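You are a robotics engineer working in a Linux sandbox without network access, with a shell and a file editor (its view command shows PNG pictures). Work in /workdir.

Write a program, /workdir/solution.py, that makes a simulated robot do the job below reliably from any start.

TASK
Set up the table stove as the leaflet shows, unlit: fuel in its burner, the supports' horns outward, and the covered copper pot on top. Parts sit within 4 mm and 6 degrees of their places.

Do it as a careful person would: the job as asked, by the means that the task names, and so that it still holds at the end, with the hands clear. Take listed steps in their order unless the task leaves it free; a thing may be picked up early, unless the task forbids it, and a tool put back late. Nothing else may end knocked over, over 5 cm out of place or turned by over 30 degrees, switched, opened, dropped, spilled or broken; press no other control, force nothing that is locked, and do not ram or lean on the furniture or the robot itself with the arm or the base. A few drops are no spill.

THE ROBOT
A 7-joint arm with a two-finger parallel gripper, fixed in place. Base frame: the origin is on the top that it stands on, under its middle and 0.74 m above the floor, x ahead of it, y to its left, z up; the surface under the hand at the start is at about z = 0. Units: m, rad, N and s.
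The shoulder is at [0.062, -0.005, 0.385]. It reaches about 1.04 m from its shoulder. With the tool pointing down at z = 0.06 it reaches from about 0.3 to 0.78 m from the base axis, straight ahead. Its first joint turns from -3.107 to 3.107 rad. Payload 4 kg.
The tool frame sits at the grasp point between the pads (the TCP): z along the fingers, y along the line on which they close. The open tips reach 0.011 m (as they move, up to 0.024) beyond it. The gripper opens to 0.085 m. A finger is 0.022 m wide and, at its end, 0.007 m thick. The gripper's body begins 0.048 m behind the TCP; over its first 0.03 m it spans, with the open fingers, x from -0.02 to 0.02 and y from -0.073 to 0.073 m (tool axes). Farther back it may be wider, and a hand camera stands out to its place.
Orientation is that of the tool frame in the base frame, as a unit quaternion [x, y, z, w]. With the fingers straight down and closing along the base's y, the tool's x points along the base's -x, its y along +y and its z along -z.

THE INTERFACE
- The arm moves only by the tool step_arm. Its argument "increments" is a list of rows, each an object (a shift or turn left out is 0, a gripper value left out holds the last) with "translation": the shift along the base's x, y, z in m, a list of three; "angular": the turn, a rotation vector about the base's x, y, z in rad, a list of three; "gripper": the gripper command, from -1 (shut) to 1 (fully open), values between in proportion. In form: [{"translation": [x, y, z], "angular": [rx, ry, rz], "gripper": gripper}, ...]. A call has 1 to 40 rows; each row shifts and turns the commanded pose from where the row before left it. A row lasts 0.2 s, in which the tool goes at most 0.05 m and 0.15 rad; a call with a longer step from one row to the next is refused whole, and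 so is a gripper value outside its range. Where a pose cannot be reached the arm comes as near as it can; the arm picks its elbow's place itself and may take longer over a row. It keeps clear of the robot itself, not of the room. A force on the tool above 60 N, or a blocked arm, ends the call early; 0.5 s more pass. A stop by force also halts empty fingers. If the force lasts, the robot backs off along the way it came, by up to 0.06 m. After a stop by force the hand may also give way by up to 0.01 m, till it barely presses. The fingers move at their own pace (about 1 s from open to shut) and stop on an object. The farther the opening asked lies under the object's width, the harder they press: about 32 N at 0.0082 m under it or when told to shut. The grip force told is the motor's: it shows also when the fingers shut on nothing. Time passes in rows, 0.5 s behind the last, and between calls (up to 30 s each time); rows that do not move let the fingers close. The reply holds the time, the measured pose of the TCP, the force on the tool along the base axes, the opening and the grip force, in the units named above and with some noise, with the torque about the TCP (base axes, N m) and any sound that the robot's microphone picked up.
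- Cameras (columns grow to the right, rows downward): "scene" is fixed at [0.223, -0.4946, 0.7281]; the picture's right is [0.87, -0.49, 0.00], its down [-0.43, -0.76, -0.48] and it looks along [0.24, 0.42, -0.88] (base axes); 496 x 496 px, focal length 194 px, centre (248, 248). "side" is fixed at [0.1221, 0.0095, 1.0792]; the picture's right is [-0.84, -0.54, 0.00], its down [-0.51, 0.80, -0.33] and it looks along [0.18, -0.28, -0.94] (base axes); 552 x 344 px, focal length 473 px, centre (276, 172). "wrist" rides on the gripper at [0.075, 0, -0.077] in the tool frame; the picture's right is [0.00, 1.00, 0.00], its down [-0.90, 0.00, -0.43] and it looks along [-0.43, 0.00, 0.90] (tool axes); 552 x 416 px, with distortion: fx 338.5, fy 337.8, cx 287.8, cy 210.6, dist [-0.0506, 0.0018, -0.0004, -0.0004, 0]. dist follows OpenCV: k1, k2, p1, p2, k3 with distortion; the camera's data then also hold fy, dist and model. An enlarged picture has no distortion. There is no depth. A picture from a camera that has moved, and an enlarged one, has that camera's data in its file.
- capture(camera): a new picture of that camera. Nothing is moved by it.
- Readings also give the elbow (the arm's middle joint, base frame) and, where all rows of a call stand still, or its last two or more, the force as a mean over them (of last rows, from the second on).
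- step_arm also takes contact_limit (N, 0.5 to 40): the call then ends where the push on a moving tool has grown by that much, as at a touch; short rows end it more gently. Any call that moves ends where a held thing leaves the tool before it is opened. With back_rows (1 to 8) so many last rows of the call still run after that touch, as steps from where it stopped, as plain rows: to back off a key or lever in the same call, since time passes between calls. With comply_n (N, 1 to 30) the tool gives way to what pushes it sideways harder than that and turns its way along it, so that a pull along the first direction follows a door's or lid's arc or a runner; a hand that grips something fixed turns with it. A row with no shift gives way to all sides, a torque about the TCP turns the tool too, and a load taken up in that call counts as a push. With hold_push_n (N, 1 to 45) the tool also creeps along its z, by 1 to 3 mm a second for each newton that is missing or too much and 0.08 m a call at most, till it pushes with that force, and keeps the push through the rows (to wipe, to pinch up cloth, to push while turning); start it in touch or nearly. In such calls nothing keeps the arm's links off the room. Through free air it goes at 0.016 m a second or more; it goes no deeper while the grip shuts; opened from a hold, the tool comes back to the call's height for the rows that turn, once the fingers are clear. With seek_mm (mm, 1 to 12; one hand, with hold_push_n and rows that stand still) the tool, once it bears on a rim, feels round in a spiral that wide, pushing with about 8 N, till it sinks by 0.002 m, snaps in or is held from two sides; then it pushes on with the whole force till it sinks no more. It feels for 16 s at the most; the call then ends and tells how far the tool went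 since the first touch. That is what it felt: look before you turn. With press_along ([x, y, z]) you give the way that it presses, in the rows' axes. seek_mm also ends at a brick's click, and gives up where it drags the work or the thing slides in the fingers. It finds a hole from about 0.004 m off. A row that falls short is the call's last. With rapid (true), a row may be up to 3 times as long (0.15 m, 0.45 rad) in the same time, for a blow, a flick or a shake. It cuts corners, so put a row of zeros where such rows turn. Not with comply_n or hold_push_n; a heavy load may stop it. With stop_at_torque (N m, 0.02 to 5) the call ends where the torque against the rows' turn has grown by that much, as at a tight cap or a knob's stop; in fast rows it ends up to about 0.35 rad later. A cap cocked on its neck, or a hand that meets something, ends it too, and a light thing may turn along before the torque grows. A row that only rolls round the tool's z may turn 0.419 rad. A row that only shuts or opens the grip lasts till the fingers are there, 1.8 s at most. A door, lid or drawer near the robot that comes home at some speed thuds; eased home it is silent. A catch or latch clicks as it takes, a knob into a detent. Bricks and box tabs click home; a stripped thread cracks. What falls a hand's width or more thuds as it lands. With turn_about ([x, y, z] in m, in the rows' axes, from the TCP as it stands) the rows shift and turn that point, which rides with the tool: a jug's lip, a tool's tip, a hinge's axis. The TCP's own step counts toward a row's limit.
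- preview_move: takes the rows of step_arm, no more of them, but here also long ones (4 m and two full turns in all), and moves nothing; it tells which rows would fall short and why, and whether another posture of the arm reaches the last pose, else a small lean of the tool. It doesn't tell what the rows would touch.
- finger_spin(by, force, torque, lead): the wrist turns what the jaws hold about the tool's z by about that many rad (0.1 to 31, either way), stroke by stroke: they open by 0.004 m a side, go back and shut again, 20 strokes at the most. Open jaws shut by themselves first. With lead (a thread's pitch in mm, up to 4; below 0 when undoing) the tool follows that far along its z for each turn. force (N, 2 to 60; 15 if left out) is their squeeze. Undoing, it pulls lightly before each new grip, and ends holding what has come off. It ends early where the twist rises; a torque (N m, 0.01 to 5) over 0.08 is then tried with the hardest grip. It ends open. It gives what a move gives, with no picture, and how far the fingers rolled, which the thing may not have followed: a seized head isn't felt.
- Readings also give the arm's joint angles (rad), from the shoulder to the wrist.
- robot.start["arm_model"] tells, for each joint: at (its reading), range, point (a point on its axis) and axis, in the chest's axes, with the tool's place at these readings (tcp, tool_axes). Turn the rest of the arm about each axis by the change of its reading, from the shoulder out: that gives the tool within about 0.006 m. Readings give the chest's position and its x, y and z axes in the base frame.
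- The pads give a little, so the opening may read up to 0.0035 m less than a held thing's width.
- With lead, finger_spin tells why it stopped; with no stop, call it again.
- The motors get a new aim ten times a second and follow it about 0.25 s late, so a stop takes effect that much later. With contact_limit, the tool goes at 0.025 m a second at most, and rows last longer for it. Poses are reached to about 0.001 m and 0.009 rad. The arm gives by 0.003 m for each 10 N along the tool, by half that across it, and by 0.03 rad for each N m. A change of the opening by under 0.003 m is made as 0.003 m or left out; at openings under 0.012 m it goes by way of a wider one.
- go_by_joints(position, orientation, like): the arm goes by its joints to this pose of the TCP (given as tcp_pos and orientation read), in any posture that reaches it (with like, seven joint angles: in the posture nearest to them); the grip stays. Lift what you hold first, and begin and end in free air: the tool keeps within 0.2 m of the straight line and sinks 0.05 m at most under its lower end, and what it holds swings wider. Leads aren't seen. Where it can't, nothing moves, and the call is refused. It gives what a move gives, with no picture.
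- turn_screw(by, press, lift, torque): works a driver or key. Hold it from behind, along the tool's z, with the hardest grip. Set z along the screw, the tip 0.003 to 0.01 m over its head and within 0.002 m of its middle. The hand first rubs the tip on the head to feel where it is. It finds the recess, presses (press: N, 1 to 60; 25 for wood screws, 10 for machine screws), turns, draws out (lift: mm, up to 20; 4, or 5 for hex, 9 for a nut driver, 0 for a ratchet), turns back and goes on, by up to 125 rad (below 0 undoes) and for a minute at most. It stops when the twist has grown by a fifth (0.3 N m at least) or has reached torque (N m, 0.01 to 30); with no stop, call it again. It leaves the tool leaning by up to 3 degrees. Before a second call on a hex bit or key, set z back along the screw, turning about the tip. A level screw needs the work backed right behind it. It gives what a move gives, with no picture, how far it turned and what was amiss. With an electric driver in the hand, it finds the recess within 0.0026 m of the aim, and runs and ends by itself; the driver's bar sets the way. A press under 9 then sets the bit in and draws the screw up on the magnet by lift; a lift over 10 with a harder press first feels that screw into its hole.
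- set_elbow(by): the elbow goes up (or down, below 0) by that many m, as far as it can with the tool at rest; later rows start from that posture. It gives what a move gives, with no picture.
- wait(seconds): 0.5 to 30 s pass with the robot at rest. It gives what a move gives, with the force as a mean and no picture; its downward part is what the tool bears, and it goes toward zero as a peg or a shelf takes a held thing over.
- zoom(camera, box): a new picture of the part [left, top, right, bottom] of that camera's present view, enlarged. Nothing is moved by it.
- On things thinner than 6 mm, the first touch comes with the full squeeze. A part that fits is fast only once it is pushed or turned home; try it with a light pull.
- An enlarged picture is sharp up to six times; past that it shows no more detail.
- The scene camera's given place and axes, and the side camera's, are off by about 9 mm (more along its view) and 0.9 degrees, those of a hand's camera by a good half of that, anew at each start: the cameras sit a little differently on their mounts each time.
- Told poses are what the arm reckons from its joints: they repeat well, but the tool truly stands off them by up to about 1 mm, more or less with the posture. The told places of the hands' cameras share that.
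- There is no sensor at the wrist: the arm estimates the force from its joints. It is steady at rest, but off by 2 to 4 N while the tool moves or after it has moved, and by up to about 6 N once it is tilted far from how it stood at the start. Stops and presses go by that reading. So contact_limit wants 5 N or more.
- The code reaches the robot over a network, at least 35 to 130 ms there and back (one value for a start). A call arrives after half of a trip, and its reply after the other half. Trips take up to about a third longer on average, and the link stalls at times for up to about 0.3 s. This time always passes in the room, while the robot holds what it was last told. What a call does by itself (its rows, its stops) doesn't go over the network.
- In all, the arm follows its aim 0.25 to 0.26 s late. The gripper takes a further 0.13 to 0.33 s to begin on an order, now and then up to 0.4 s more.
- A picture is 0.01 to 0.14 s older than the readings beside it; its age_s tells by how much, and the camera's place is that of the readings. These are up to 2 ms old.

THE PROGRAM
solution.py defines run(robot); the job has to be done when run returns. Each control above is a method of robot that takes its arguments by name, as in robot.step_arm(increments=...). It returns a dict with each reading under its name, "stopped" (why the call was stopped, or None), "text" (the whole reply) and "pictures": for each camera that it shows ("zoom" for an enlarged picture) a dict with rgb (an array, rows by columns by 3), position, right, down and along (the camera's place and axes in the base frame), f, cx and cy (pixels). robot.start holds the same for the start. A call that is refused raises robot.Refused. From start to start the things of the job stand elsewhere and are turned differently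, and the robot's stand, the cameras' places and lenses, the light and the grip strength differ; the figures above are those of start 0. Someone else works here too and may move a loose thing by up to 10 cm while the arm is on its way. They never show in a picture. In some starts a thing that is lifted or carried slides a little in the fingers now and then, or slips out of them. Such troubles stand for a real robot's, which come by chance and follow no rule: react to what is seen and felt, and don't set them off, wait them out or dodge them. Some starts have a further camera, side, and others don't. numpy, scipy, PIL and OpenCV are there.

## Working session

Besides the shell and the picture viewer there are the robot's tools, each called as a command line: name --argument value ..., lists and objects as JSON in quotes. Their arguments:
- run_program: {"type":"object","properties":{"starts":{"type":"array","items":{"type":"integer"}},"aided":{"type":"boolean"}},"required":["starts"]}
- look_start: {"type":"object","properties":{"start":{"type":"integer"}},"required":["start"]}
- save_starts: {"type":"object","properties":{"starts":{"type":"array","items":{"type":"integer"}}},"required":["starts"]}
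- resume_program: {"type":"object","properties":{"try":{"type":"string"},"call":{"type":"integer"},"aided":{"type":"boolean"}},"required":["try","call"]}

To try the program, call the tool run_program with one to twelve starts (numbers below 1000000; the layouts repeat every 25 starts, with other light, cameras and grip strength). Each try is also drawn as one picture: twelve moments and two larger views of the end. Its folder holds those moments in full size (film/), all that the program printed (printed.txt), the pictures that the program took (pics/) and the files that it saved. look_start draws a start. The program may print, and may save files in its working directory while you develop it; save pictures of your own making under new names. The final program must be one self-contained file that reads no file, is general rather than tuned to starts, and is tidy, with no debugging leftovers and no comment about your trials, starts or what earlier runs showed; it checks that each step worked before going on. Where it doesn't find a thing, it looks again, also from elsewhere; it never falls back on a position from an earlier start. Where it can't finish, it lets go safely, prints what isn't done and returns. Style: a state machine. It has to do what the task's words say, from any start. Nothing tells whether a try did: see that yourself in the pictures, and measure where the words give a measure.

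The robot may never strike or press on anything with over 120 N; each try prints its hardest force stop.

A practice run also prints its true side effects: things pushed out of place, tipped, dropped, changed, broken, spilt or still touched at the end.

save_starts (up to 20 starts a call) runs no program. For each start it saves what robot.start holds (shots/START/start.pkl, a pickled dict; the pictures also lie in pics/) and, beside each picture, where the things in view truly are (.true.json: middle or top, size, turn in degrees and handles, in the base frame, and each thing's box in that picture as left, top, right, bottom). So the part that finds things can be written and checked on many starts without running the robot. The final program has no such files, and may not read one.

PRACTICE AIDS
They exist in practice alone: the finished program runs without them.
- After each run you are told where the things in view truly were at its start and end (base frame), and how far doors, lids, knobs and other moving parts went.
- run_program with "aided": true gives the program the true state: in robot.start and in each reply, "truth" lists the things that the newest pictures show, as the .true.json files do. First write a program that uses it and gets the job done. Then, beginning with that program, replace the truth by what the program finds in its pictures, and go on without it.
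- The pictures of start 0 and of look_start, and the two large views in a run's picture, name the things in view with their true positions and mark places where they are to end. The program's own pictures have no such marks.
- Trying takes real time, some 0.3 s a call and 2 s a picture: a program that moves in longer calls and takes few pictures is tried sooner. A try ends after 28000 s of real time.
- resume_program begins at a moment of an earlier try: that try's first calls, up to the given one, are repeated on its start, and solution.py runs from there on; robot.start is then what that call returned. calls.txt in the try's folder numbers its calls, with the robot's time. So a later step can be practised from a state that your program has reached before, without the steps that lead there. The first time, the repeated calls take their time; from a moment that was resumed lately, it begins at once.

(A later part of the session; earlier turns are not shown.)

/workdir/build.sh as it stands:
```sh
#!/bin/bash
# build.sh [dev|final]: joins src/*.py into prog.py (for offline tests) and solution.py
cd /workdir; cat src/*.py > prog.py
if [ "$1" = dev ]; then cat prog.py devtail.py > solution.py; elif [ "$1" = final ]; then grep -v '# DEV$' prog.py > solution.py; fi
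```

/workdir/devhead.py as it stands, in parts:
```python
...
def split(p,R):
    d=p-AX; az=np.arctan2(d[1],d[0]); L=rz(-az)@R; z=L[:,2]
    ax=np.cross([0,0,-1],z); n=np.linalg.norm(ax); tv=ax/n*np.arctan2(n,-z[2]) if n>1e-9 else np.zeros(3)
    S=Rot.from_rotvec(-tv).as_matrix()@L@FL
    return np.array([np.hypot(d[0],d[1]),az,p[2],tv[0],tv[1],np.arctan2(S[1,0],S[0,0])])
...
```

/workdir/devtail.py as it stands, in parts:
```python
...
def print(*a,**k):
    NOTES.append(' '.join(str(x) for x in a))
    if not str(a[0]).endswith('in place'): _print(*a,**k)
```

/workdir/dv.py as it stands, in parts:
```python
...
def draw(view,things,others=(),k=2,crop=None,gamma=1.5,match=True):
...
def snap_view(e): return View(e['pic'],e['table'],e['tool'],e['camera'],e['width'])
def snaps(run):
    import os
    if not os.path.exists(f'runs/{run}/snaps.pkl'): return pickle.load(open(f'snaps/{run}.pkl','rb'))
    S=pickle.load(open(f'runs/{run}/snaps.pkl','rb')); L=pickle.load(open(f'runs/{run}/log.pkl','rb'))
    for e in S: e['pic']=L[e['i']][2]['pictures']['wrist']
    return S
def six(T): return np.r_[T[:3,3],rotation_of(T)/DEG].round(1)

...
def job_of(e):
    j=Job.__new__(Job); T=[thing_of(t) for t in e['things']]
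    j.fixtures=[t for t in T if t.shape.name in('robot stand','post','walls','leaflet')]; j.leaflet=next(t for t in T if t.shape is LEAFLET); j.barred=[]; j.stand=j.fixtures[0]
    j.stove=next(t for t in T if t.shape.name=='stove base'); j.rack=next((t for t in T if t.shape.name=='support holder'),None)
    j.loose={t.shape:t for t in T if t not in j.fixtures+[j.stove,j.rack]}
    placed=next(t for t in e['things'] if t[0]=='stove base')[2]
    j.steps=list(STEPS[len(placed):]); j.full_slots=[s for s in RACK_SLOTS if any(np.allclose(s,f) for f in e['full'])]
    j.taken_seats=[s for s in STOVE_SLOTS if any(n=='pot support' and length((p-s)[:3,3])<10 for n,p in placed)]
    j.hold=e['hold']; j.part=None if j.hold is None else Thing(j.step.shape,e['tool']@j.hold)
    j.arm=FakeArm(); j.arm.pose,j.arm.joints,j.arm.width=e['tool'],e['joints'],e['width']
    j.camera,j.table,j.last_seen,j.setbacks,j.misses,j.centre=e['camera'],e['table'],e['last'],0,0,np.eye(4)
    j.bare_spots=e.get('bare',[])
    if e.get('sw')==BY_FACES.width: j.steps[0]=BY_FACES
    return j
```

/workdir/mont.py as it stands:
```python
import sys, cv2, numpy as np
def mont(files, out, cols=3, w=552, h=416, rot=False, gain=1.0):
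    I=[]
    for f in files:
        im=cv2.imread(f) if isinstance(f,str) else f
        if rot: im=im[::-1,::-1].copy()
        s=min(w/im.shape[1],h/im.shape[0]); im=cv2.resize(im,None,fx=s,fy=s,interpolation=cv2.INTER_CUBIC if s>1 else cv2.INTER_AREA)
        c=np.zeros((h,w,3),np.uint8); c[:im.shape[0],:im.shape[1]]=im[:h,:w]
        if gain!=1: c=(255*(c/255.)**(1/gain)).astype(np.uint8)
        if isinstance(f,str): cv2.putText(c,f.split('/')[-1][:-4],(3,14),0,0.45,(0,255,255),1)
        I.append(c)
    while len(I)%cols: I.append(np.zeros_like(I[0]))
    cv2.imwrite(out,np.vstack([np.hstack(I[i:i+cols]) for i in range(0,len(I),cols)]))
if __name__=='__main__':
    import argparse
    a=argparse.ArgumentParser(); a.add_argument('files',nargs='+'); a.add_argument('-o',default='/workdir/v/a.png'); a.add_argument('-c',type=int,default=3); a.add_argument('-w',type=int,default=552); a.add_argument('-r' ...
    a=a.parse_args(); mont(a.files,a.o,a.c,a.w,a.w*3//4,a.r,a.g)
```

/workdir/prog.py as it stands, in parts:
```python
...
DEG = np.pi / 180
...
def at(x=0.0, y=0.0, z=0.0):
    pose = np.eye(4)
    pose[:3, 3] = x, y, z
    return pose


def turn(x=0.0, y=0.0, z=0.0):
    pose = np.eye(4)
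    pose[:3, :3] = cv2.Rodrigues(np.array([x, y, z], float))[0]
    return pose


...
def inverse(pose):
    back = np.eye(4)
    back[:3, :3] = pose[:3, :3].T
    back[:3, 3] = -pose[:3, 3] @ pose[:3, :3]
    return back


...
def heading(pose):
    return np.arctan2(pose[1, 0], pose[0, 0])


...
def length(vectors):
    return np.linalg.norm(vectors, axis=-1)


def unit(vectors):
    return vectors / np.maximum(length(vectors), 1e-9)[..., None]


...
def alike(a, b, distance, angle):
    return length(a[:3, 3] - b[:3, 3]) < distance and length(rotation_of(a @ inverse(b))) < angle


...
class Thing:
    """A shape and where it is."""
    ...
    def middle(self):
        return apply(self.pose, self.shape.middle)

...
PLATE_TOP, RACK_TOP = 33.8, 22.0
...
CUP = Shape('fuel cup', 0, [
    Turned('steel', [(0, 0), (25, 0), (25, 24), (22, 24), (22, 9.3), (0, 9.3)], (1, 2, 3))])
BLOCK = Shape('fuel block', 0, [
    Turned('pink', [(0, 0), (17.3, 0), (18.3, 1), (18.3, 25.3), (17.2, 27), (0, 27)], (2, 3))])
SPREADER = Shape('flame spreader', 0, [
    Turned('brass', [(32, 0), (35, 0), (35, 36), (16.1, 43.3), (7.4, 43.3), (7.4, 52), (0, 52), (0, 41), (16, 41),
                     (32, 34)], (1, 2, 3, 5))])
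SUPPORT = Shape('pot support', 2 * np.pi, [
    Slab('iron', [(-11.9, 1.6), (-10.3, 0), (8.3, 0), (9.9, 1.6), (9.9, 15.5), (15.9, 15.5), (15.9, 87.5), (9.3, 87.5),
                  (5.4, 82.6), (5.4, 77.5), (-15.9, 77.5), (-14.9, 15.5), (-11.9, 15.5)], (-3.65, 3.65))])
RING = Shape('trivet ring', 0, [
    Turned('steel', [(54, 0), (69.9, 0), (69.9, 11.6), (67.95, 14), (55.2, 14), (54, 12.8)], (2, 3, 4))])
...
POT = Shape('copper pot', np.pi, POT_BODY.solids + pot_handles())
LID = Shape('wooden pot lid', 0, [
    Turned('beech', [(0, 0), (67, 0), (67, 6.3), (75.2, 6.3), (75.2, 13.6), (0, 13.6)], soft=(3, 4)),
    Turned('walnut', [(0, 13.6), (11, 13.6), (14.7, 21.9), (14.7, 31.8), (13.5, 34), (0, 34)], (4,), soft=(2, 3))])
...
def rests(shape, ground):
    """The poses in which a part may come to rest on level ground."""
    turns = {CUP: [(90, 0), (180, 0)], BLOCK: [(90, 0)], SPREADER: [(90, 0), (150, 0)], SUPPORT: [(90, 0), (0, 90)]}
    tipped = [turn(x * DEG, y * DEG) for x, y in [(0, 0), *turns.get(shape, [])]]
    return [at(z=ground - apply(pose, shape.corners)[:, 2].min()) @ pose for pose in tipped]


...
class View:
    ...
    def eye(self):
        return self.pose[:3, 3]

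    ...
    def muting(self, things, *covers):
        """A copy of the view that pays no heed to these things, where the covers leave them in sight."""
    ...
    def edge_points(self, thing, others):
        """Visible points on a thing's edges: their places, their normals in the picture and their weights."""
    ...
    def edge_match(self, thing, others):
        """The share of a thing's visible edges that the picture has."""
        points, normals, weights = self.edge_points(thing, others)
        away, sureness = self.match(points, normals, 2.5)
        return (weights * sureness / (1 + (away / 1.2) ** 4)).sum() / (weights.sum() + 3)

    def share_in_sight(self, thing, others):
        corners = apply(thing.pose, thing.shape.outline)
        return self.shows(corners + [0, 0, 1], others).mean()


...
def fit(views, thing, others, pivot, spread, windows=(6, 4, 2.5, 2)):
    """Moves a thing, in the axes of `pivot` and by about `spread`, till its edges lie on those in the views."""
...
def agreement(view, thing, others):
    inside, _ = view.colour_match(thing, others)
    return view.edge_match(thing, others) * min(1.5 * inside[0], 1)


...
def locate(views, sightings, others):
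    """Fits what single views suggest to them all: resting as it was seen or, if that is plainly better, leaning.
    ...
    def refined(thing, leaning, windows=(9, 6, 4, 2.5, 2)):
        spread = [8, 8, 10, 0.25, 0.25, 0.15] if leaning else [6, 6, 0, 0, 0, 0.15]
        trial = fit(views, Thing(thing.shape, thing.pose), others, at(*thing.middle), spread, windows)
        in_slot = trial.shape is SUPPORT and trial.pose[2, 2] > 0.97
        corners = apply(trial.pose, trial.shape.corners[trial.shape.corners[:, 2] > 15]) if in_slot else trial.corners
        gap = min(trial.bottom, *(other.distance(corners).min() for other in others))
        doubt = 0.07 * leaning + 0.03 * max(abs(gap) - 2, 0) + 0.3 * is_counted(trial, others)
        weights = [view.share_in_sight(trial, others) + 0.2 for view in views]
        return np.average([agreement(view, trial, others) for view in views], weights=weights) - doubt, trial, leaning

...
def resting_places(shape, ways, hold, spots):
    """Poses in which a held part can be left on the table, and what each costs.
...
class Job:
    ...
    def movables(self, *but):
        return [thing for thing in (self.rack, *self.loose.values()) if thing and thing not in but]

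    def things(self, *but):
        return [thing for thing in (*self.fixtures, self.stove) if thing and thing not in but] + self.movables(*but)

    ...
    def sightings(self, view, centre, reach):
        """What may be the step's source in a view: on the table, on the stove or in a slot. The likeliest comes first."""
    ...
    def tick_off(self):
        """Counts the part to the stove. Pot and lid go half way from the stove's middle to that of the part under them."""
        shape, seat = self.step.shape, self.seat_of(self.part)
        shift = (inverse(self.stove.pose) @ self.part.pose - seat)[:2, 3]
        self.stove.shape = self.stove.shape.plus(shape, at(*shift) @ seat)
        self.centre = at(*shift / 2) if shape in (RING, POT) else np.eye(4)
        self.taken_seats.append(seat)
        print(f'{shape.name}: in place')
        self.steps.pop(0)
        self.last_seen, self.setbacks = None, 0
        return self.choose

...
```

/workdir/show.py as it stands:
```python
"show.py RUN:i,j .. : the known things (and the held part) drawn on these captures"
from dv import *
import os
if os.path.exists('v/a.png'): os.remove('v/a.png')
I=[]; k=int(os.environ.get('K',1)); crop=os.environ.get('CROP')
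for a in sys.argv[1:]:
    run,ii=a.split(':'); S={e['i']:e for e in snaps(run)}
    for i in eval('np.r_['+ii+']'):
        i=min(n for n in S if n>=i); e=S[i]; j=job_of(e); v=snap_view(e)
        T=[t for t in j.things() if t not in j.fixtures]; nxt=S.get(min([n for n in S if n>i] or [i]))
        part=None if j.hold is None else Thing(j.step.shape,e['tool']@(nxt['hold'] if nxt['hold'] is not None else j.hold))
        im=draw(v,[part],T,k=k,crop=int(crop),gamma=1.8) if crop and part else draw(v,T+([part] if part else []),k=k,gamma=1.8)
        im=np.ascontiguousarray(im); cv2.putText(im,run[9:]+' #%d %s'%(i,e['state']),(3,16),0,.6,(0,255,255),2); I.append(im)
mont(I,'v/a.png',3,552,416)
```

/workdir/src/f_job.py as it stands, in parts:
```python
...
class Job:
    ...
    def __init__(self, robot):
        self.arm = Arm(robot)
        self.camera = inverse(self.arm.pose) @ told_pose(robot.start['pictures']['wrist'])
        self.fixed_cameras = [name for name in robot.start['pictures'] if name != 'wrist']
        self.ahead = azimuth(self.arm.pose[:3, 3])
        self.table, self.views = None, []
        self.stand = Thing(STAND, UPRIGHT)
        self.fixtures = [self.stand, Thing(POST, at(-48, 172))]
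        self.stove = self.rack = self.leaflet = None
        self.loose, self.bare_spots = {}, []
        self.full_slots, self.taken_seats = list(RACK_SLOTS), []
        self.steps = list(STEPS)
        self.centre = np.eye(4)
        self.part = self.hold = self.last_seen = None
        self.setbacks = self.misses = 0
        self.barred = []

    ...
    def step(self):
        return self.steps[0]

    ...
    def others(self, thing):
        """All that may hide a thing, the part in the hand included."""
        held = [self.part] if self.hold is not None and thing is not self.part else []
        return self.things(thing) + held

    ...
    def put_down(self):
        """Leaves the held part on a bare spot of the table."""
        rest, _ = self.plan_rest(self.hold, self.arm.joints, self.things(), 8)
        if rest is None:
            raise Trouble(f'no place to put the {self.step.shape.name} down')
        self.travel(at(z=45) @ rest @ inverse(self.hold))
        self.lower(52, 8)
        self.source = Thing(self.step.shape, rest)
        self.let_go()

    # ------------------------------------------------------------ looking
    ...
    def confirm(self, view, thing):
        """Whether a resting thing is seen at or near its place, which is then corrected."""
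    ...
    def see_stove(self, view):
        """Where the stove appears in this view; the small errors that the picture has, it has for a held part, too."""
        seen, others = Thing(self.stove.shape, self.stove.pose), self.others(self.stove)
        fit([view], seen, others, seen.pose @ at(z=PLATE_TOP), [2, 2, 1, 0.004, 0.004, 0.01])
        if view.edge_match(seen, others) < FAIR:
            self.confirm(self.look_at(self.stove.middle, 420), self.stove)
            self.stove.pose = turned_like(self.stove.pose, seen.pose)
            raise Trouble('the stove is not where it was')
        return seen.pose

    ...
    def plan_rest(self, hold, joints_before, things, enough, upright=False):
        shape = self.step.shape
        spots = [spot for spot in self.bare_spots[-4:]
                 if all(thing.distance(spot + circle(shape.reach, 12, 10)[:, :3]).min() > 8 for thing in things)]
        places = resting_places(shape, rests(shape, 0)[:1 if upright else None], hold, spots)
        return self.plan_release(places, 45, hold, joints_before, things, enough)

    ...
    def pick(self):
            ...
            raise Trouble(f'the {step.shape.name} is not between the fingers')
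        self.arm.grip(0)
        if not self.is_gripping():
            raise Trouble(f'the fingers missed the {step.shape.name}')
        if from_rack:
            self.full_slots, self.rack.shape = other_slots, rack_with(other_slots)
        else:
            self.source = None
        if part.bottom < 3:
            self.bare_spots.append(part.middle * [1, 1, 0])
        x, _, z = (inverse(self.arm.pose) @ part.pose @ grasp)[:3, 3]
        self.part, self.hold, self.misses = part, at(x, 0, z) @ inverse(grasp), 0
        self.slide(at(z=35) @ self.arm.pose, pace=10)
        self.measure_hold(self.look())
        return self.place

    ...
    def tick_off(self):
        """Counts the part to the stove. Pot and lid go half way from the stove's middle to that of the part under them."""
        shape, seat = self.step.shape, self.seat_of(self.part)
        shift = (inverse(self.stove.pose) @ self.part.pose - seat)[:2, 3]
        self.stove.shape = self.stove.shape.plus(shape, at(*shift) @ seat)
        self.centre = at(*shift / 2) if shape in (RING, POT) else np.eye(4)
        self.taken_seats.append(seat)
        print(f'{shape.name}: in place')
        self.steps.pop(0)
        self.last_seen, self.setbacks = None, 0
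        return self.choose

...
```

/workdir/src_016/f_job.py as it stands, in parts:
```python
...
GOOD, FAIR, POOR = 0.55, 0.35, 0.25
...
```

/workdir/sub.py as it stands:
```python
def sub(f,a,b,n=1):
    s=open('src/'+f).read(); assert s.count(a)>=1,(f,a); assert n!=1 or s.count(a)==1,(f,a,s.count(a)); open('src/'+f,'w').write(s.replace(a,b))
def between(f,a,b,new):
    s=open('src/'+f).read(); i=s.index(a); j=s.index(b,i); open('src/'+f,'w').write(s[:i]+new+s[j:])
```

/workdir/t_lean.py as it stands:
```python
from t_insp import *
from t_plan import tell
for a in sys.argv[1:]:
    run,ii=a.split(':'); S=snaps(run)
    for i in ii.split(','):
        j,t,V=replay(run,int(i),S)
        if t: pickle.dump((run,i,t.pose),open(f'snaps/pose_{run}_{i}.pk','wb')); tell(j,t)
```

```bash
cd /workdir; head -c 500 shots/0/pics/000_wrist.true.json; echo; grep -A16 '#230 found' runs/020_start235/notes.txt | cut -c1-110; echo; grep -A42 '#330 found' runs/020_start240/notes.txt | cut -c1-100; python3 - <<'E'
from dv import *
for e in snaps('020_start235'):
    if 230<e['i']<330:
        t=[t for t in e['things'] if t[0]=='pot support']
        print(e['i'],e['state'],e['sw'],'tool',six(e['tool'])[:3],round(np.arccos(-e['tool'][2,2])/DEG),'part',(t[0][1][2,:3].round(2),t[0][1][:3,3].round(),t[0][1][:2,2].round(2)) if t else '', 'hold' ,None if e['hold'] is None else (e['hold'][:3,2].round(2),inverse(e['hold'])[:3,3].round()),np.round(e['bare'])[:,:2].tolist() if e['i']<245 else '')
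E
```

```text
{"time_s": 0.0, "things": [{"name": "stove base", "centre": [0.262, -0.324, 0.021], "size": [0.19, 0.19, 0.041], "yaw": 180.0, "tilt": 0, "foot_top_z": [0.0, 0.041]}, {"name": "fuel cup", "centre": [0.425, -0.298, 0.012], "size": [0.05, 0.05, 0.024], "yaw": -129.0, "tilt": 0, "foot_top_z": [0.0, 0.024], "box": [38, -2, 98, 53]}, {"name": "fuel block", "centre": [0.36, -0.076, 0.014], "size": [0.037, 0.037, 0.027], "yaw": 29.0, "tilt": 0, "foot_top_z": [0.0, 0.027]}, {"name": "flame spreader", "c
#230 found ['0.86 227 -569 3 up 0.00 -1.00 0.00']
#240 hold [0.2, 0.2, -0.1, -0.0, -0.0, 0.5] q 0.88 w 32.0 kept 0.85 slid 0.88
#240 picked pot support 0.8 [-0.1, -0.2, 0.0, -0.0, -0.0, -0.1]
#245 touch [0.7, 1.4, 1.8]
regrasp: the pot support has to be taken anew
#257 hold [0.1, 0.1, -0.3, -0.1, 0.0, -0.0] q 0.94 w 31.6 kept 0.90 slid 0.94
#257 picked pot support 0.8 [0.0, -0.0, 0.0, 0.0, 0.0, -0.1]
#259 touch [0.1, 2.6, -2.4]
regrasp: the pot support has to be taken anew
#271 hold [0.1, 0.1, -0.3, -0.1, -0.0, 0.1] q 0.92 w 31.6 kept 0.91 slid 0.92
#271 picked pot support 0.79 [-0.2, -0.1, -0.1, 0.0, 0.0, -0.0]
#273 touch [-1.1, 1.7, -0.6]
regrasp: the pot support has to be taken anew
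#285 hold [0.0, 0.1, -0.2, -0.1, -0.0, 0.2] q 0.94 w 31.6 kept 0.91 slid 0.94
#285 picked pot support 0.83 [0.1, 0.0, 0.0, 0.0, 0.0, -0.0]
#287 touch [0.3, 0.4, -2.0]
regrasp: the pot support has to be taken anew

#330 found ['0.84 51 -504 129 up 0.00 0.00 1.00']
#339 hold [0.1, -0.7, -0.2, 1.5, -0.3, 0.1] q 0.84 w 4.8 kept 0.47 slid 0.84
#339 picked copper pot 0.86 [-0.1, 0.4, 0.1, 0.0, -0.0, 0.0]
#341 hold [-0.0, -0.0, 0.0, 0.0, 0.0, 0.0] q 0.86 w 4.8 kept 0.86 slid 0.86
   stove [-0.5, 0.7, -0.0, 0.0, 0.1, -0.0] q 0.74
#343 hold [0.0, -0.0, 0.0, -0.0, -0.0, 0.0] q 0.87 w 4.8 kept 0.86 slid 0.87
   stove [-0.3, 0.7, -0.3, -0.1, 0.1, -0.0] q 0.73
#345 at [0.0, -0.4, 13.4, -0.1, 0.0, -0.1]
#346 at [0.5, -0.6, -0.1, -0.2, 0.1, -0.0]
#349 check [0.2, -0.1, 0.1, -0.1, -0.1, 0.3] [0.94 0.87]
copper pot: in place
#359 hold [-0.1, -0.0, -0.2, 0.3, -0.0, 0.1] q 0.83 w 29.6 kept 0.83 slid 0.83
#359 picked wooden pot lid 0.83 [0.1, 0.3, 0.0, -0.0, -0.0, 0.0]
#364 hold [-0.0, -0.1, -0.1, -0.1, -0.0, -0.0] q 0.82 w 29.6 kept 0.82 slid 0.82
hook see_stove ValueError('matmul: Input operand 1 does not have enough dimensions (has 0, gufunc co
place: the stove is not where it was
#369 hold [-0.0, -0.0, -0.0, -0.1, 0.0, -0.0] q 0.80 w 29.6 kept 0.80 slid 0.80
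hook see_stove ValueError('matmul: Input operand 1 does not have enough dimensions (has 0, gufunc co
place: the stove is not where it was
#374 hold [-0.0, -0.0, 0.0, -0.1, -0.0, -0.0] q 0.81 w 29.6 kept 0.81 slid 0.81
hook see_stove ValueError('matmul: Input operand 1 does not have enough dimensions (has 0, gufunc co
place: the stove is not where it was
#379 hold [-0.0, 0.0, 0.0, 0.0, -0.0, 0.0] q 0.82 w 29.6 kept 0.82 slid 0.82
hook see_stove ValueError('matmul: Input operand 1 does not have enough dimensions (has 0, gufunc co
place: the stove is not where it was
#384 hold [-0.0, 0.0, -0.0, 0.0, 0.0, 0.0] q 0.80 w 29.6 kept 0.80 slid 0.80
hook see_stove ValueError('matmul: Input operand 1 does not have enough dimensions (has 0, gufunc co
place: the stove is not where it was
#389 hold [-0.0, -0.1, 0.0, -0.1, 0.0, -0.0] q 0.80 w 29.6 kept 0.80 slid 0.80
   stove [-0.2, 0.1, 0.0, -0.0, -0.0, 0.0] q 0.57
#391 hold [0.0, -0.1, 0.0, -0.1, 0.0, -0.0] q 0.81 w 29.6 kept 0.81 slid 0.81
   stove [-0.2, 0.1, 0.5, -0.0, -0.0, -0.1] q 0.46
#396 at [0.4, -0.5, 9.1, -0.0, 0.0, 0.0]
#397 at [0.7, -0.2, -0.2, -0.1, 0.1, 0.1]
#400 check [0.0, 0.0, 0.1, -0.1, -0.0, -0.0] [0.84 0.96]
wooden pot lid: in place
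The stove is set up.
234 pick 32 tool [ 212.  -587.9   94.5] 0 part (array([ 0., -1.,  0.]), array([ 255., -536.,    4.]), array([-0.64, -0.77])) hold None [[116.0, -383.0], [119.0, -375.0], [246.0, -291.0], [360.0, -264.0]]
237 pick 32 tool [ 211.6 -588.1   25.2] 0 part (array([ 0., -1.,  0.]), array([ 255., -536.,    4.]), array([-0.64, -0.77])) hold None [[116.0, -383.0], [119.0, -375.0], [246.0, -291.0], [360.0, -264.0]]
240 pick 32 tool [ 211.1 -587.5   60.5] 0 part  hold (array([-1.,  0., -0.]), array([ -0., -22.,  67.])) [[116.0, -383.0], [119.0, -375.0], [246.0, -291.0], [360.0, -264.0], [227.0, -570.0]]
251 pick 32 tool [ 345.  -289.1   94. ] 15 part (array([-0., -1.,  0.]), array([ 382., -226.,    4.]), array([-0.5 , -0.87])) hold None 
254 pick 32 tool [ 354.3 -273.3   27.1] 15 part (array([-0., -1.,  0.]), array([ 381., -226.,    4.]), array([-0.5 , -0.86])) hold None 
257 pick 32 tool [ 354.1 -273.4   62.1] 15 part  hold (array([-0.97,  0.  , -0.26]), array([ -0., -24.,  55.])) 
265 pick 32 tool [ 344.5 -289.6   94.4] 15 part (array([-0., -1.,  0.]), array([ 382., -226.,    4.]), array([-0.5 , -0.87])) hold None 
268 pick 32 tool [ 354.6 -273.6   26.4] 15 part (array([-0., -1.,  0.]), array([ 382., -226.,    4.]), array([-0.5 , -0.87])) hold None 
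271 pick 32 tool [ 354.4 -273.4   61.9] 15 part  hold (array([-0.97,  0.  , -0.26]), array([ -0., -23.,  55.])) 
279 pick 32 tool [ 345.3 -289.1   94.3] 15 part (array([-0., -1.,  0.]), array([ 382., -226.,    4.]), array([-0.5 , -0.87])) hold None 
282 pick 32 tool [ 354.4 -273.    26.6] 15 part (array([-0., -1.,  0.]), array([ 381., -226.,    4.]), array([-0.5 , -0.87])) hold None 
285 pick 32 tool [ 354.5 -272.7   62.1] 15 part  hold (array([-0.97,  0.  , -0.26]), array([ -0., -23.,  55.])) 
293 pick 32 tool [ 345.6 -288.6   94.8] 15 part (array([-0., -1.,  0.]), array([ 382., -226.,    4.]), array([-0.5 , -0.87])) hold None 
296 pick 32 tool [ 354.4 -271.7   27.2] 15 part (array([-0., -1.,  0.]), array([ 382., -225.,    4.]), array([-0.5 , -0.87])) hold None 
299 pick 32 tool [ 354.3 -272.1   62.5] 15 part  hold (array([-0.97, -0.  , -0.26]), array([ -0., -24.,  54.])) 
307 pick 32 tool [ 345.2 -287.7   94.6] 15 part (array([-0., -1.,  0.]), array([ 382., -225.,    4.]), array([-0.5 , -0.87])) hold None 
310 pick 32 tool [ 354.5 -273.1   27.2] 15 part (array([-0., -1.,  0.]), array([ 382., -225.,    4.]), array([-0.5 , -0.87])) hold None 
313 pick 32 tool [ 354.6 -272.6   63.1] 15 part  hold (array([-0.97, -0.  , -0.26]), array([ -0., -24.,  55.])) 
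321 pick 32 tool [ 345.6 -288.4   94.7] 15 part (array([-0., -1.,  0.]), array([ 382., -225.,    4.]), array([-0.5 , -0.87])) hold None 
324 pick 32 tool [ 355.6 -272.9   27.6] 15 part (array([-0., -1.,  0.]), array([ 382., -226.,    4.]), array([-0.5 , -0.87])) hold None 
327 pick 32 tool [ 355.8 -272.4   62.9] 15 part  hold (array([-0.97,  0.  , -0.26]), array([ -0., -24.,  54.])) 
```

```bash
cd /workdir; python3 show.py 020_start240:364,366,389 020_start261:404,410,450; for r in runs/019* runs/020*; do grep -A8 'picked wooden' $r/notes.txt | grep '   stove' | sed 's/.*q //' | tr '\n' ' '; echo -n '| '; done
```

```text
0.77 0.74 | 0.43 0.41 | 0.80 0.73 | 0.91 0.93 | 0.71 0.72 | 0.77 0.81 | 0.81 0.82 | 0.57 0.61 | 0.66 0.72 | 0.66 0.67 | 0.59 0.67 | 0.73 0.70 | 0.60 0.63 | | | 0.67 0.67 | 0.71 0.72 | 0.73 0.73 | 0.63 0.56 | | 
```

View /workdir/v/a.png

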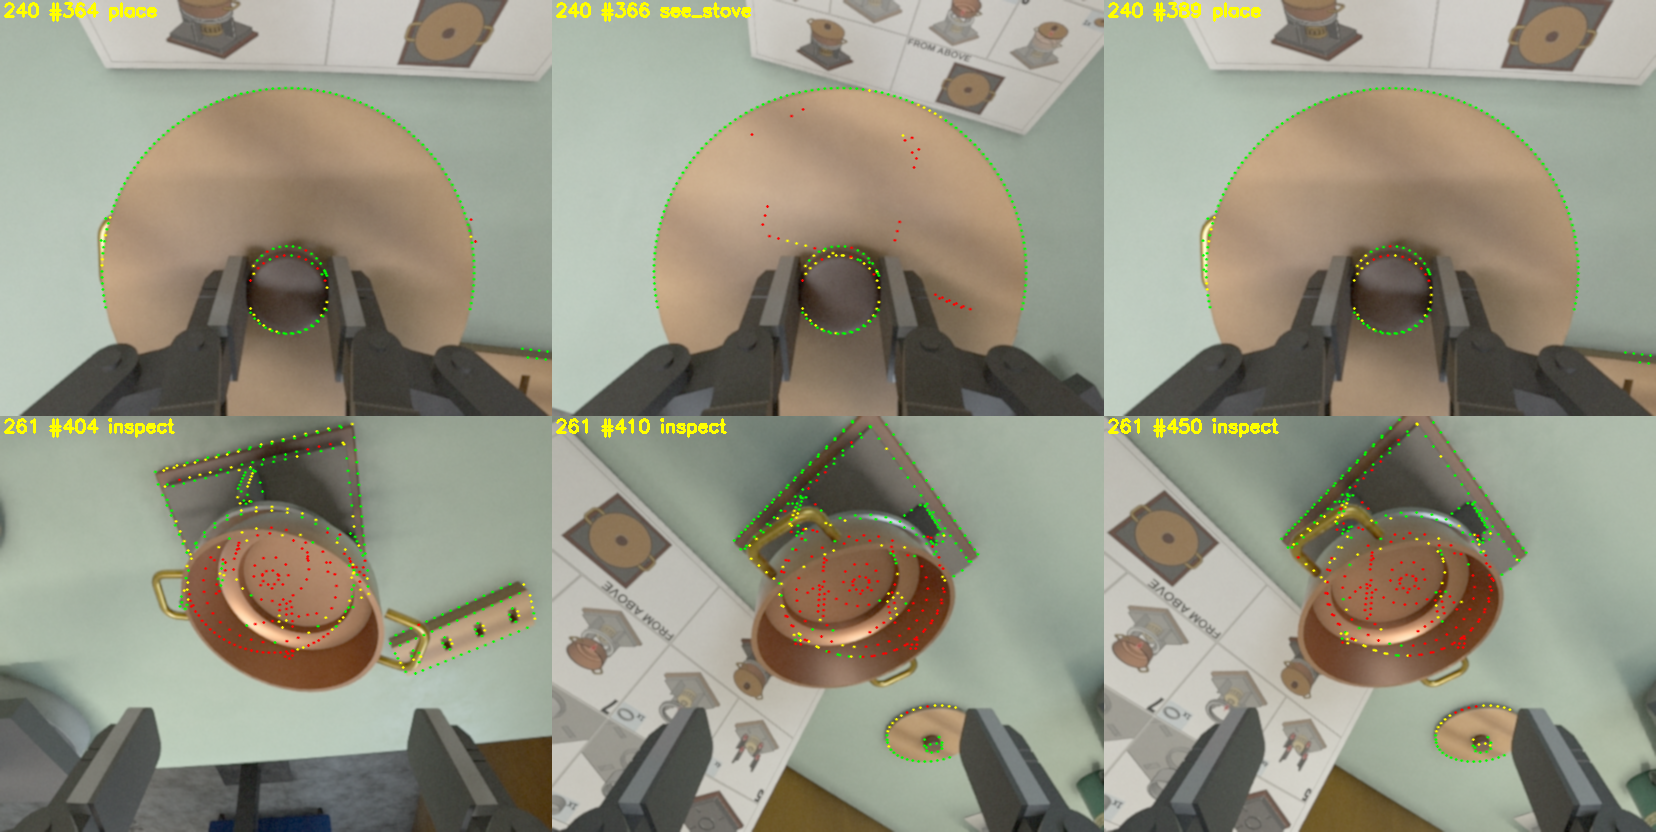

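```bash
cd /workdir; python3 - <<'E'
from sub import *
sub('f_job.py',"""        if view.edge_match(seen, others) < FAIR:
            self.confirm(self.look_at""","""        if view.edge_match(seen, others) < FAIR and view.share_in_sight(seen, others) > 0.1:
            self.confirm(self.look_at""")
# do not lay a part down twice in the same way
sub('f_job.py',"        self.loose, self.bare_spots = {}, []\n","        self.loose, self.bare_spots, self.laid = {}, [], []\n")
sub('f_job.py',"""        self.source = Thing(self.step.shape, rest)
""","""        self.source = Thing(self.step.shape, rest)
        self.laid.append(rest)
""")
sub('f_job.py',"""        places = resting_places(shape, rests(shape, 0)[:1 if upright else None], hold, spots)
""","""        places = [(cost + 3 * sum(alike(pose, before, 120, 1.2) for before in self.laid), pose)
                  for cost, pose in resting_places(shape, rests(shape, 0)[:1 if upright else None], hold, spots)]
""")
sub('f_job.py',"""        if part.bottom < 3:
""","""        if part.bottom < 3 and all(length((part.middle - spot)[:2]) > 50 for spot in self.bare_spots):
""")
sub('f_job.py',"self.last_seen, self.setbacks = None, 0","self.last_seen, self.laid, self.setbacks = None, [], 0")
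s=open('dv.py').read().replace("j.barred=[];","j.barred=[]; j.laid=[];"); open('dv.py','w').write(s)
E
./build.sh dev; cat > t_see.py <<'E'
from dv import *
import glob,os
for run in sorted(os.path.basename(d) for d in glob.glob('runs/019*')+glob.glob('runs/020*')):
    S=snaps(run); out=[]
    for e in S:
        if e['state']=='place' and e['step'] in('wooden pot lid','copper pot'):
            j=job_of(e); v=snap_view(e); o=j.others(j.stove); seen=Thing(j.stove.shape,j.stove.pose)
            fit([v],seen,o,seen.pose@at(z=PLATE_TOP),[2,2,1,.004,.004,.01])
            out.append('%s %.2f/%.2f/%d'%(e['step'][-3:],v.edge_match(seen,o),v.share_in_sight(seen,o),v.edge_points(seen,o)[2].sum()))
    print(run[-3:],*out[1::2][:4])
E
python3 t_see.py
```

```text
300 pot 0.82/0.25/183 lid 0.74/0.05/54
301 pot 0.88/0.23/189 lid 0.41/0.03/17
303 pot 0.83/0.25/166 lid 0.73/0.07/49
304 pot 0.82/0.13/108 lid 0.91/0.03/58
307 pot 0.86/0.20/177 lid 0.72/0.15/82
309 pot 0.84/0.25/169 lid 0.81/0.05/68
313 pot 0.81/0.16/108 lid 0.82/0.10/73
315 pot 0.75/0.28/182 lid 0.63/0.03/23
317 pot 0.84/0.23/182 lid 0.72/0.05/80
319 pot 0.82/0.21/179 lid 0.67/0.18/113
320 pot 0.78/0.30/202 lid 0.67/0.05/41
321 pot 0.80/0.41/207 lid 0.70/0.10/62
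229 pot 0.69/0.18/121 pot 0.81/0.25/176 lid 0.63/0.07/41
235
240 pot 0.77/0.21/174 pot 0.73/0.21/146 lid 0.00/0.00/2 lid 0.00/0.00/1
244 pot 0.77/0.23/187 pot 0.77/0.23/159 lid 0.67/0.15/89
248 pot 0.87/0.33/173 lid 0.74/0.08/67
252 pot 0.83/0.43/218 lid 0.73/0.08/72
256 pot 0.75/0.30/151 pot 0.69/0.30/156 lid 0.56/0.05/29
261
```

```bash
cd /workdir; cat > t_potlean.py <<'E'
from dv import *
run='020_start261'; S=snaps(run); I=[]
for i in (404,450):
    k=max(n for n,e in enumerate(S) if e['i']<=i); E=S[k-2:k+1]; j=job_of(E[1]); t0=time.time()
    U=[snap_view(e) for e in E]; V=[u.muting([j.stove,*j.movables()]) for u in U]
    seen=j.sightings(V[0],j.last_seen,380); spot=seen[0][2].middle
    for v in V[1:]: seen+=j.sightings(v,spot,70)
    print([(round(q,2),t.middle.round().tolist(),round(heading(t.pose)/DEG)) for q,_,t in seen][:8])
    seen=sorted(seen,key=first,reverse=True)[:8]
    R=sorted(locate(U,seen,j.things()),key=first,reverse=True)
    for q,t in R[:3]: print(i,round(q,2),t.middle.round(),t.pose[2,:3].round(2),round(heading(t.pose)/DEG),[round(float(x.edge_match(t,j.things())),2) for x in U],'%.0fs'%(time.time()-t0))
    I+=[draw(x,[R[0][1]],j.things(),k=2,crop=30) for x in U]
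mont(I,'v/b.png',3,500,400)
E
rm -f v/b.png; python3 t_potlean.py
```

```text
[(np.float64(0.36), [265.0, -495.0, 133.0], 79), (np.float64(0.27), [286.0, -504.0, 62.0], 14), (np.float64(0.25), [261.0, -479.0, 129.0], 94), (np.float64(0.23), [261.0, -479.0, 129.0], -86), (np.float64(0.21), [277.0, -523.0, 28.0], 86), (np.float64(0.34), [271.0, -450.0, 62.0], 75), (np.float64(0.29), [358.0, -432.0, 28.0], 179), (np.float64(0.26), [266.0, -502.0, 133.0], 21)]
404 0.28 [ 264. -494.  144.] [-0.22 -0.25  0.94] 78 [0.43, 0.32, 0.39] 86s
404 0.23 [ 267. -502.  133.] [0. 0. 1.] 61 [0.36, 0.35, 0.34] 86s
404 0.22 [ 265. -493.  145.] [-0.34 -0.07  0.94] 79 [0.45, 0.27, 0.3] 86s
[(np.float64(0.37), [266.0, -496.0, 133.0], 79), (np.float64(0.3), [285.0, -494.0, 62.0], 64), (np.float64(0.23), [261.0, -480.0, 129.0], -86), (np.float64(0.22), [261.0, -480.0, 129.0], 94), (np.float64(0.21), [299.0, -453.0, 28.0], 93), (np.float64(0.34), [184.0, -503.0, 62.0], 29), (np.float64(0.34), [266.0, -499.0, 133.0], 64), (np.float64(0.33), [151.0, -508.0, 28.0], 136)]
450 0.27 [ 266. -497.  134.] [-0.06 -0.03  1.  ] 79 [0.49, 0.39, 0.36] 84s
450 0.26 [ 264. -498.  148.] [-0.2  -0.28  0.94] 78 [0.39, 0.37, 0.35] 84s
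450 0.26 [ 265. -496.  146.] [-0.33 -0.08  0.94] 79 [0.41, 0.34, 0.43] 84s
```

```bash
cd /workdir; python3 - <<'E'
from sub import *
sub('f_job.py',"and view.share_in_sight(seen, others) > 0.1:","and view.edge_points(seen, others)[2].sum() > 30:")
E
./build.sh dev; cat > t_potlean2.py <<'E'
from dv import *
run='020_start261'; S=snaps(run); I=[]
for i in (404,450):
    k=max(n for n,e in enumerate(S) if e['i']<=i); E=S[k-2:k+1]; j=job_of(E[1]); t0=time.time()
    U=[snap_view(e) for e in E]; V=[u.muting([j.stove,*j.movables()]) for u in U]
    for name,W in (('plain',U),('muted',V)):
      for win in ((9,6,4,2.5,2),(20,14,9,6,4,2.5,2)):
        t=Thing(POT,at(265,-495,105)@turn(z=79*DEG)); t0=time.time()
        fit(W,t,j.things(),at(*t.middle),[8,8,10,.25,.25,.15],win)
        print(i,name,win[0],t.middle.round(),t.pose[2,:3].round(2),round(heading(t.pose)/DEG),[round(float(x.edge_match(t,j.things())),2) for x in W],[round(float(agreement(x,t,j.things())),2) for x in W],'%.1fs'%(time.time()-t0))
        if name=='plain' and win[0]==20: I+=[draw(x,[t],j.things(),k=2,crop=30) for x in U]
mont(I,'v/b.png',3,500,400)
E
rm -f v/b.png; python3 t_potlean2.py
```

```text
404 plain 9 [ 266. -496.  133.] [-0.05 -0.03  1.  ] 79 [0.46, 0.3, 0.26] [0.46, 0.27, 0.26] 0.8s
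404 plain 20 [ 265. -495.  135.] [-0.28 -0.12  0.95] 80 [0.9, 0.71, 0.71] [0.9, 0.71, 0.71] 0.8s
404 muted 9 [ 265. -495.  133.] [-0.05 -0.03  1.  ] 79 [0.38, 0.26, 0.22] [0.38, 0.24, 0.22] 0.8s
404 muted 20 [ 265. -495.  135.] [-0.3  -0.12  0.95] 80 [0.82, 0.79, 0.7] [0.82, 0.79, 0.7] 0.8s
450 plain 9 [ 266. -496.  134.] [-0.07 -0.04  1.  ] 78 [0.46, 0.4, 0.39] [0.46, 0.4, 0.34] 0.7s
450 plain 20 [ 264. -493.  134.] [-0.26 -0.1   0.96] 81 [0.79, 0.72, 0.71] [0.79, 0.72, 0.71] 0.8s
450 muted 9 [ 265. -496.  132.] [-0.06 -0.02  1.  ] 78 [0.38, 0.36, 0.33] [0.38, 0.36, 0.29] 0.7s
450 muted 20 [ 264. -493.  134.] [-0.27 -0.1   0.96] 82 [0.83, 0.7, 0.78] [0.83, 0.7, 0.78] 0.8s
```

View /workdir/v/b.png

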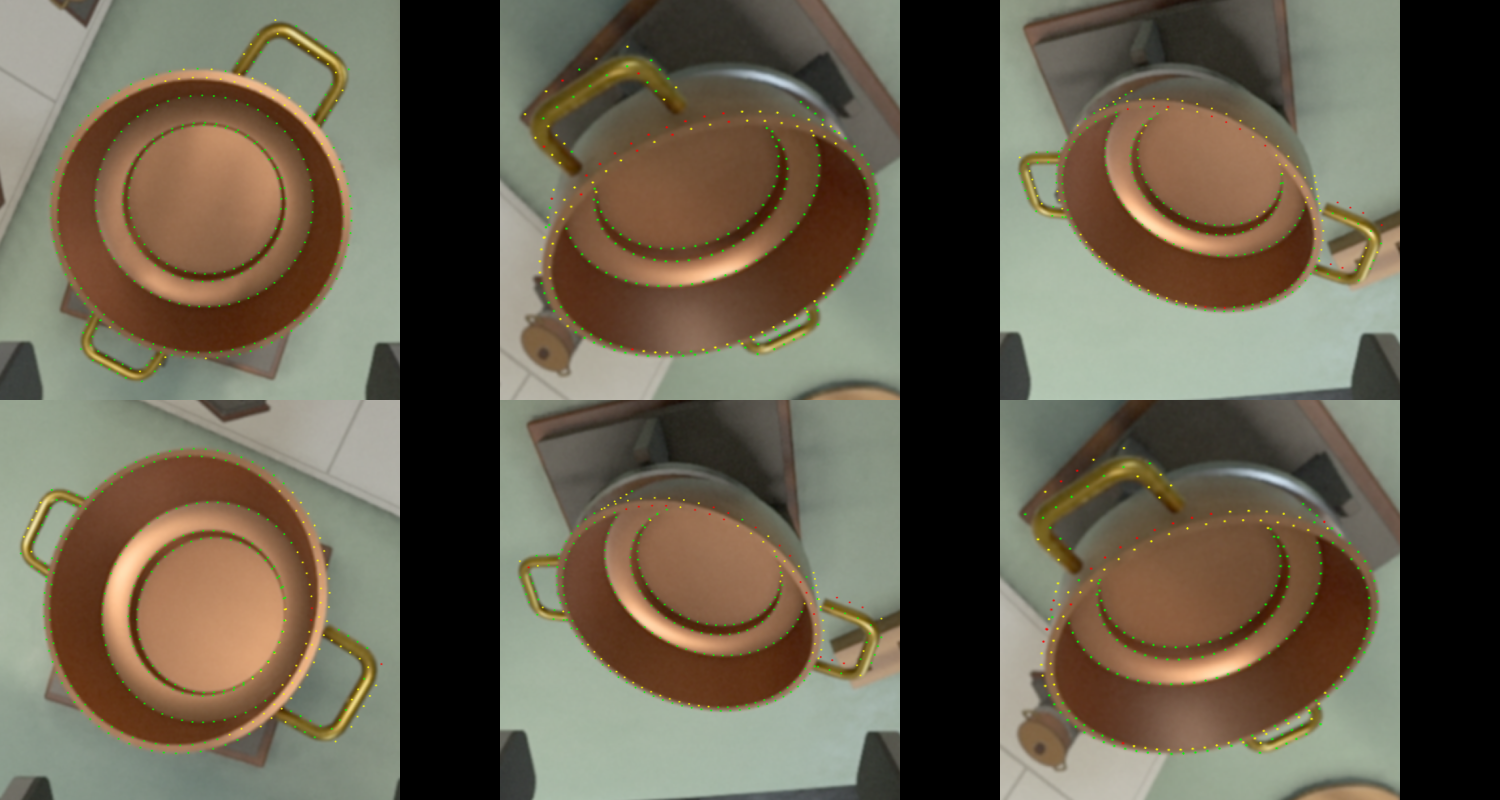

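```bash
cd /workdir; python3 - <<'E'
from sub import *
sub('d_vision.py',"""        spread = [8, 8, 10, 0.25, 0.25, 0.15] if leaning else [6, 6, 0, 0, 0, 0.15]
""","""        spread = [8, 8, 10, 0.25, 0.25, 0.15] if leaning else [6, 6, 0, 0, 0, 0.15]
        if leaning and thing.shape.reach > 60:
            windows = (22, 16, 12, 9) + windows
""")
E
./build.sh dev; python3 -c "
from prog import *
print([(s.name,round(s.reach)) for s in (CUP,BLOCK,SPREADER,SUPPORT,RING,POT,LID)])"; timeout 550 python3 t_lean.py 020_start261:404 | cut -c1-160; grep -A26 '#209 found' runs/020_start229/notes.txt | cut -c1-110 | grep -v '   stove'
```

```text
[('fuel cup', 28), ('fuel block', 22), ('flame spreader', 44), ('pot support', 47), ('trivet ring', 70), ('copper pot', 105), ('wooden pot lid', 76)]
020_start261 404 0.7 [ 265. -495.  135.] [-0.29 -0.12  0.95] 80 [(0.83, 0.81), (0.79, 0.74), (0.71, 0.78)] 101.3s
020_start261 404 0.24 [ 266. -499.  133.] [-0.14 -0.13  0.98] 63 [(0.4, 0.68), (0.41, 0.59), (0.38, 0.71)] 101.4s
   grasp w 5 tilt 10 pad z [-50. -50.  44.] place 0.4s
   drag None 1.0s
#209 found ['0.76 590 184 15 up 1.00 0.00 0.00']
#218 hold [0.1, -0.2, 0.1, -0.5, -0.0, 0.0] q 0.87 w 8.1 kept 0.87 slid 0.86
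#218 picked pot support 0.89 [-0.2, 0.7, -0.2, 0.0, 0.0, -0.0]
#222 hold [-4.4, 0.0, -4.4, -0.0, 9.5, 0.5] q 0.78 w 8.1 kept 0.55 slid 0.78
place: the pot support has shifted in the fingers
#225 hold [0.0, -0.1, -0.0, 0.0, -0.0, 0.1] q 0.77 w 8.1 kept 0.77 slid 0.76
#227 hold [0.0, -0.0, -0.0, 0.1, -0.0, 0.1] q 0.77 w 8.1 kept 0.76 slid 0.77
#230 at [-0.2, -0.3, 20.4, 0.2, -0.4, 0.4]
#231 touch [0.4, -1.5, -0.2]
#231 at [0.1, -0.4, 20.1, 0.2, -0.1, 0.4]
#232 touch [-0.2, -0.9, -0.3]
#232 at [0.3, -0.3, 20.0, 0.1, 0.2, 0.4]
place: the pot support stops 20 mm short
#235 hold [0.0, -0.0, -0.0, 0.1, -0.0, 0.1] q 0.77 w 8.1 kept 0.77 slid 0.77
#237 hold [-0.0, 0.1, -0.0, 0.1, -0.0, -0.0] q 0.81 w 8.1 kept 0.77 slid 0.81
#242 at [0.3, 0.5, 20.4, 0.1, 0.2, -0.1]
#243 touch [-1.8, -2.3, -3.9]
#243 at [-2.2, -0.8, 18.9, 0.0, 0.5, 0.1]
#244 touch [-0.4, -1.6, -0.9]
#244 at [-1.0, -0.9, 16.6, 0.0, -0.0, 0.0]
place: the pot support stops 17 mm short
#247 hold [0.1, -0.2, -0.0, -0.1, -0.0, -0.0] q 0.74 w 8.1 kept 0.72 slid 0.74
```

```bash
cd /workdir; python3 - <<'E'
from sub import *
sub('f_job.py','''        """Counts the part to the stove. Pot and lid go half way from the stove's middle to that of the part under them."""
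''','''        """Counts the part to the stove. Pot and lid leave the stove's middle only to stay near the part under them."""
''')
sub('f_job.py',"""        self.centre = at(*shift / 2) if shape in (RING, POT) else np.eye(4)
""","""        self.centre = at(*unit(shift) * max(length(shift) - 1, 0)) if shape in (RING, POT) else np.eye(4)
""")
E
sed -i 's/^DROPS=.*/DROPS={}/; s/^TWIST=.*/TWIST=0/' devtail.py; ./build.sh dev; python3 -m pyflakes prog.py 2>&1 | head -5; python3 - <<'E'
import re,ast
s=open('/workdir/prog.py').read(); t=ast.parse(s)
names=set()
for n in ast.walk(t):
    if isinstance(n,(ast.FunctionDef,ast.ClassDef)): names.add(n.name)
    if isinstance(n,ast.Name) and isinstance(n.ctx,ast.Store): names.add(n.id)
    if isinstance(n,ast.Attribute) and isinstance(n.ctx,ast.Store): names.add(n.attr)
print([n for n in names if len(re.findall(r'\b'+n+r'\b',s))<2])
print([(i+1,len(l)) for i,l in enumerate(s.split('\n')) if len(l)>120 and '# DEV' not in l])
E
cp -r src src_021
```

```text
python3.13: No module named pyflakes
[]
[(224, 124), (445, 123), (496, 122), (506, 124), (633, 121), (676, 125), (683, 129), (726, 126), (736, 121), (788, 121), (886, 121), (893, 125), (897, 126), (913, 122), (924, 125), (963, 128), (1017, 125), (1019, 132), (1026, 123), (1075, 126), (1102, 126), (1211, 131), (1287, 121), (1416, 124), (1426, 128), (1447, 129), (1462, 122), (1469, 124), (1536, 128), (1542, 129), (1609, 131), (1628, 124), (1660, 127), (1787, 122)]
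```

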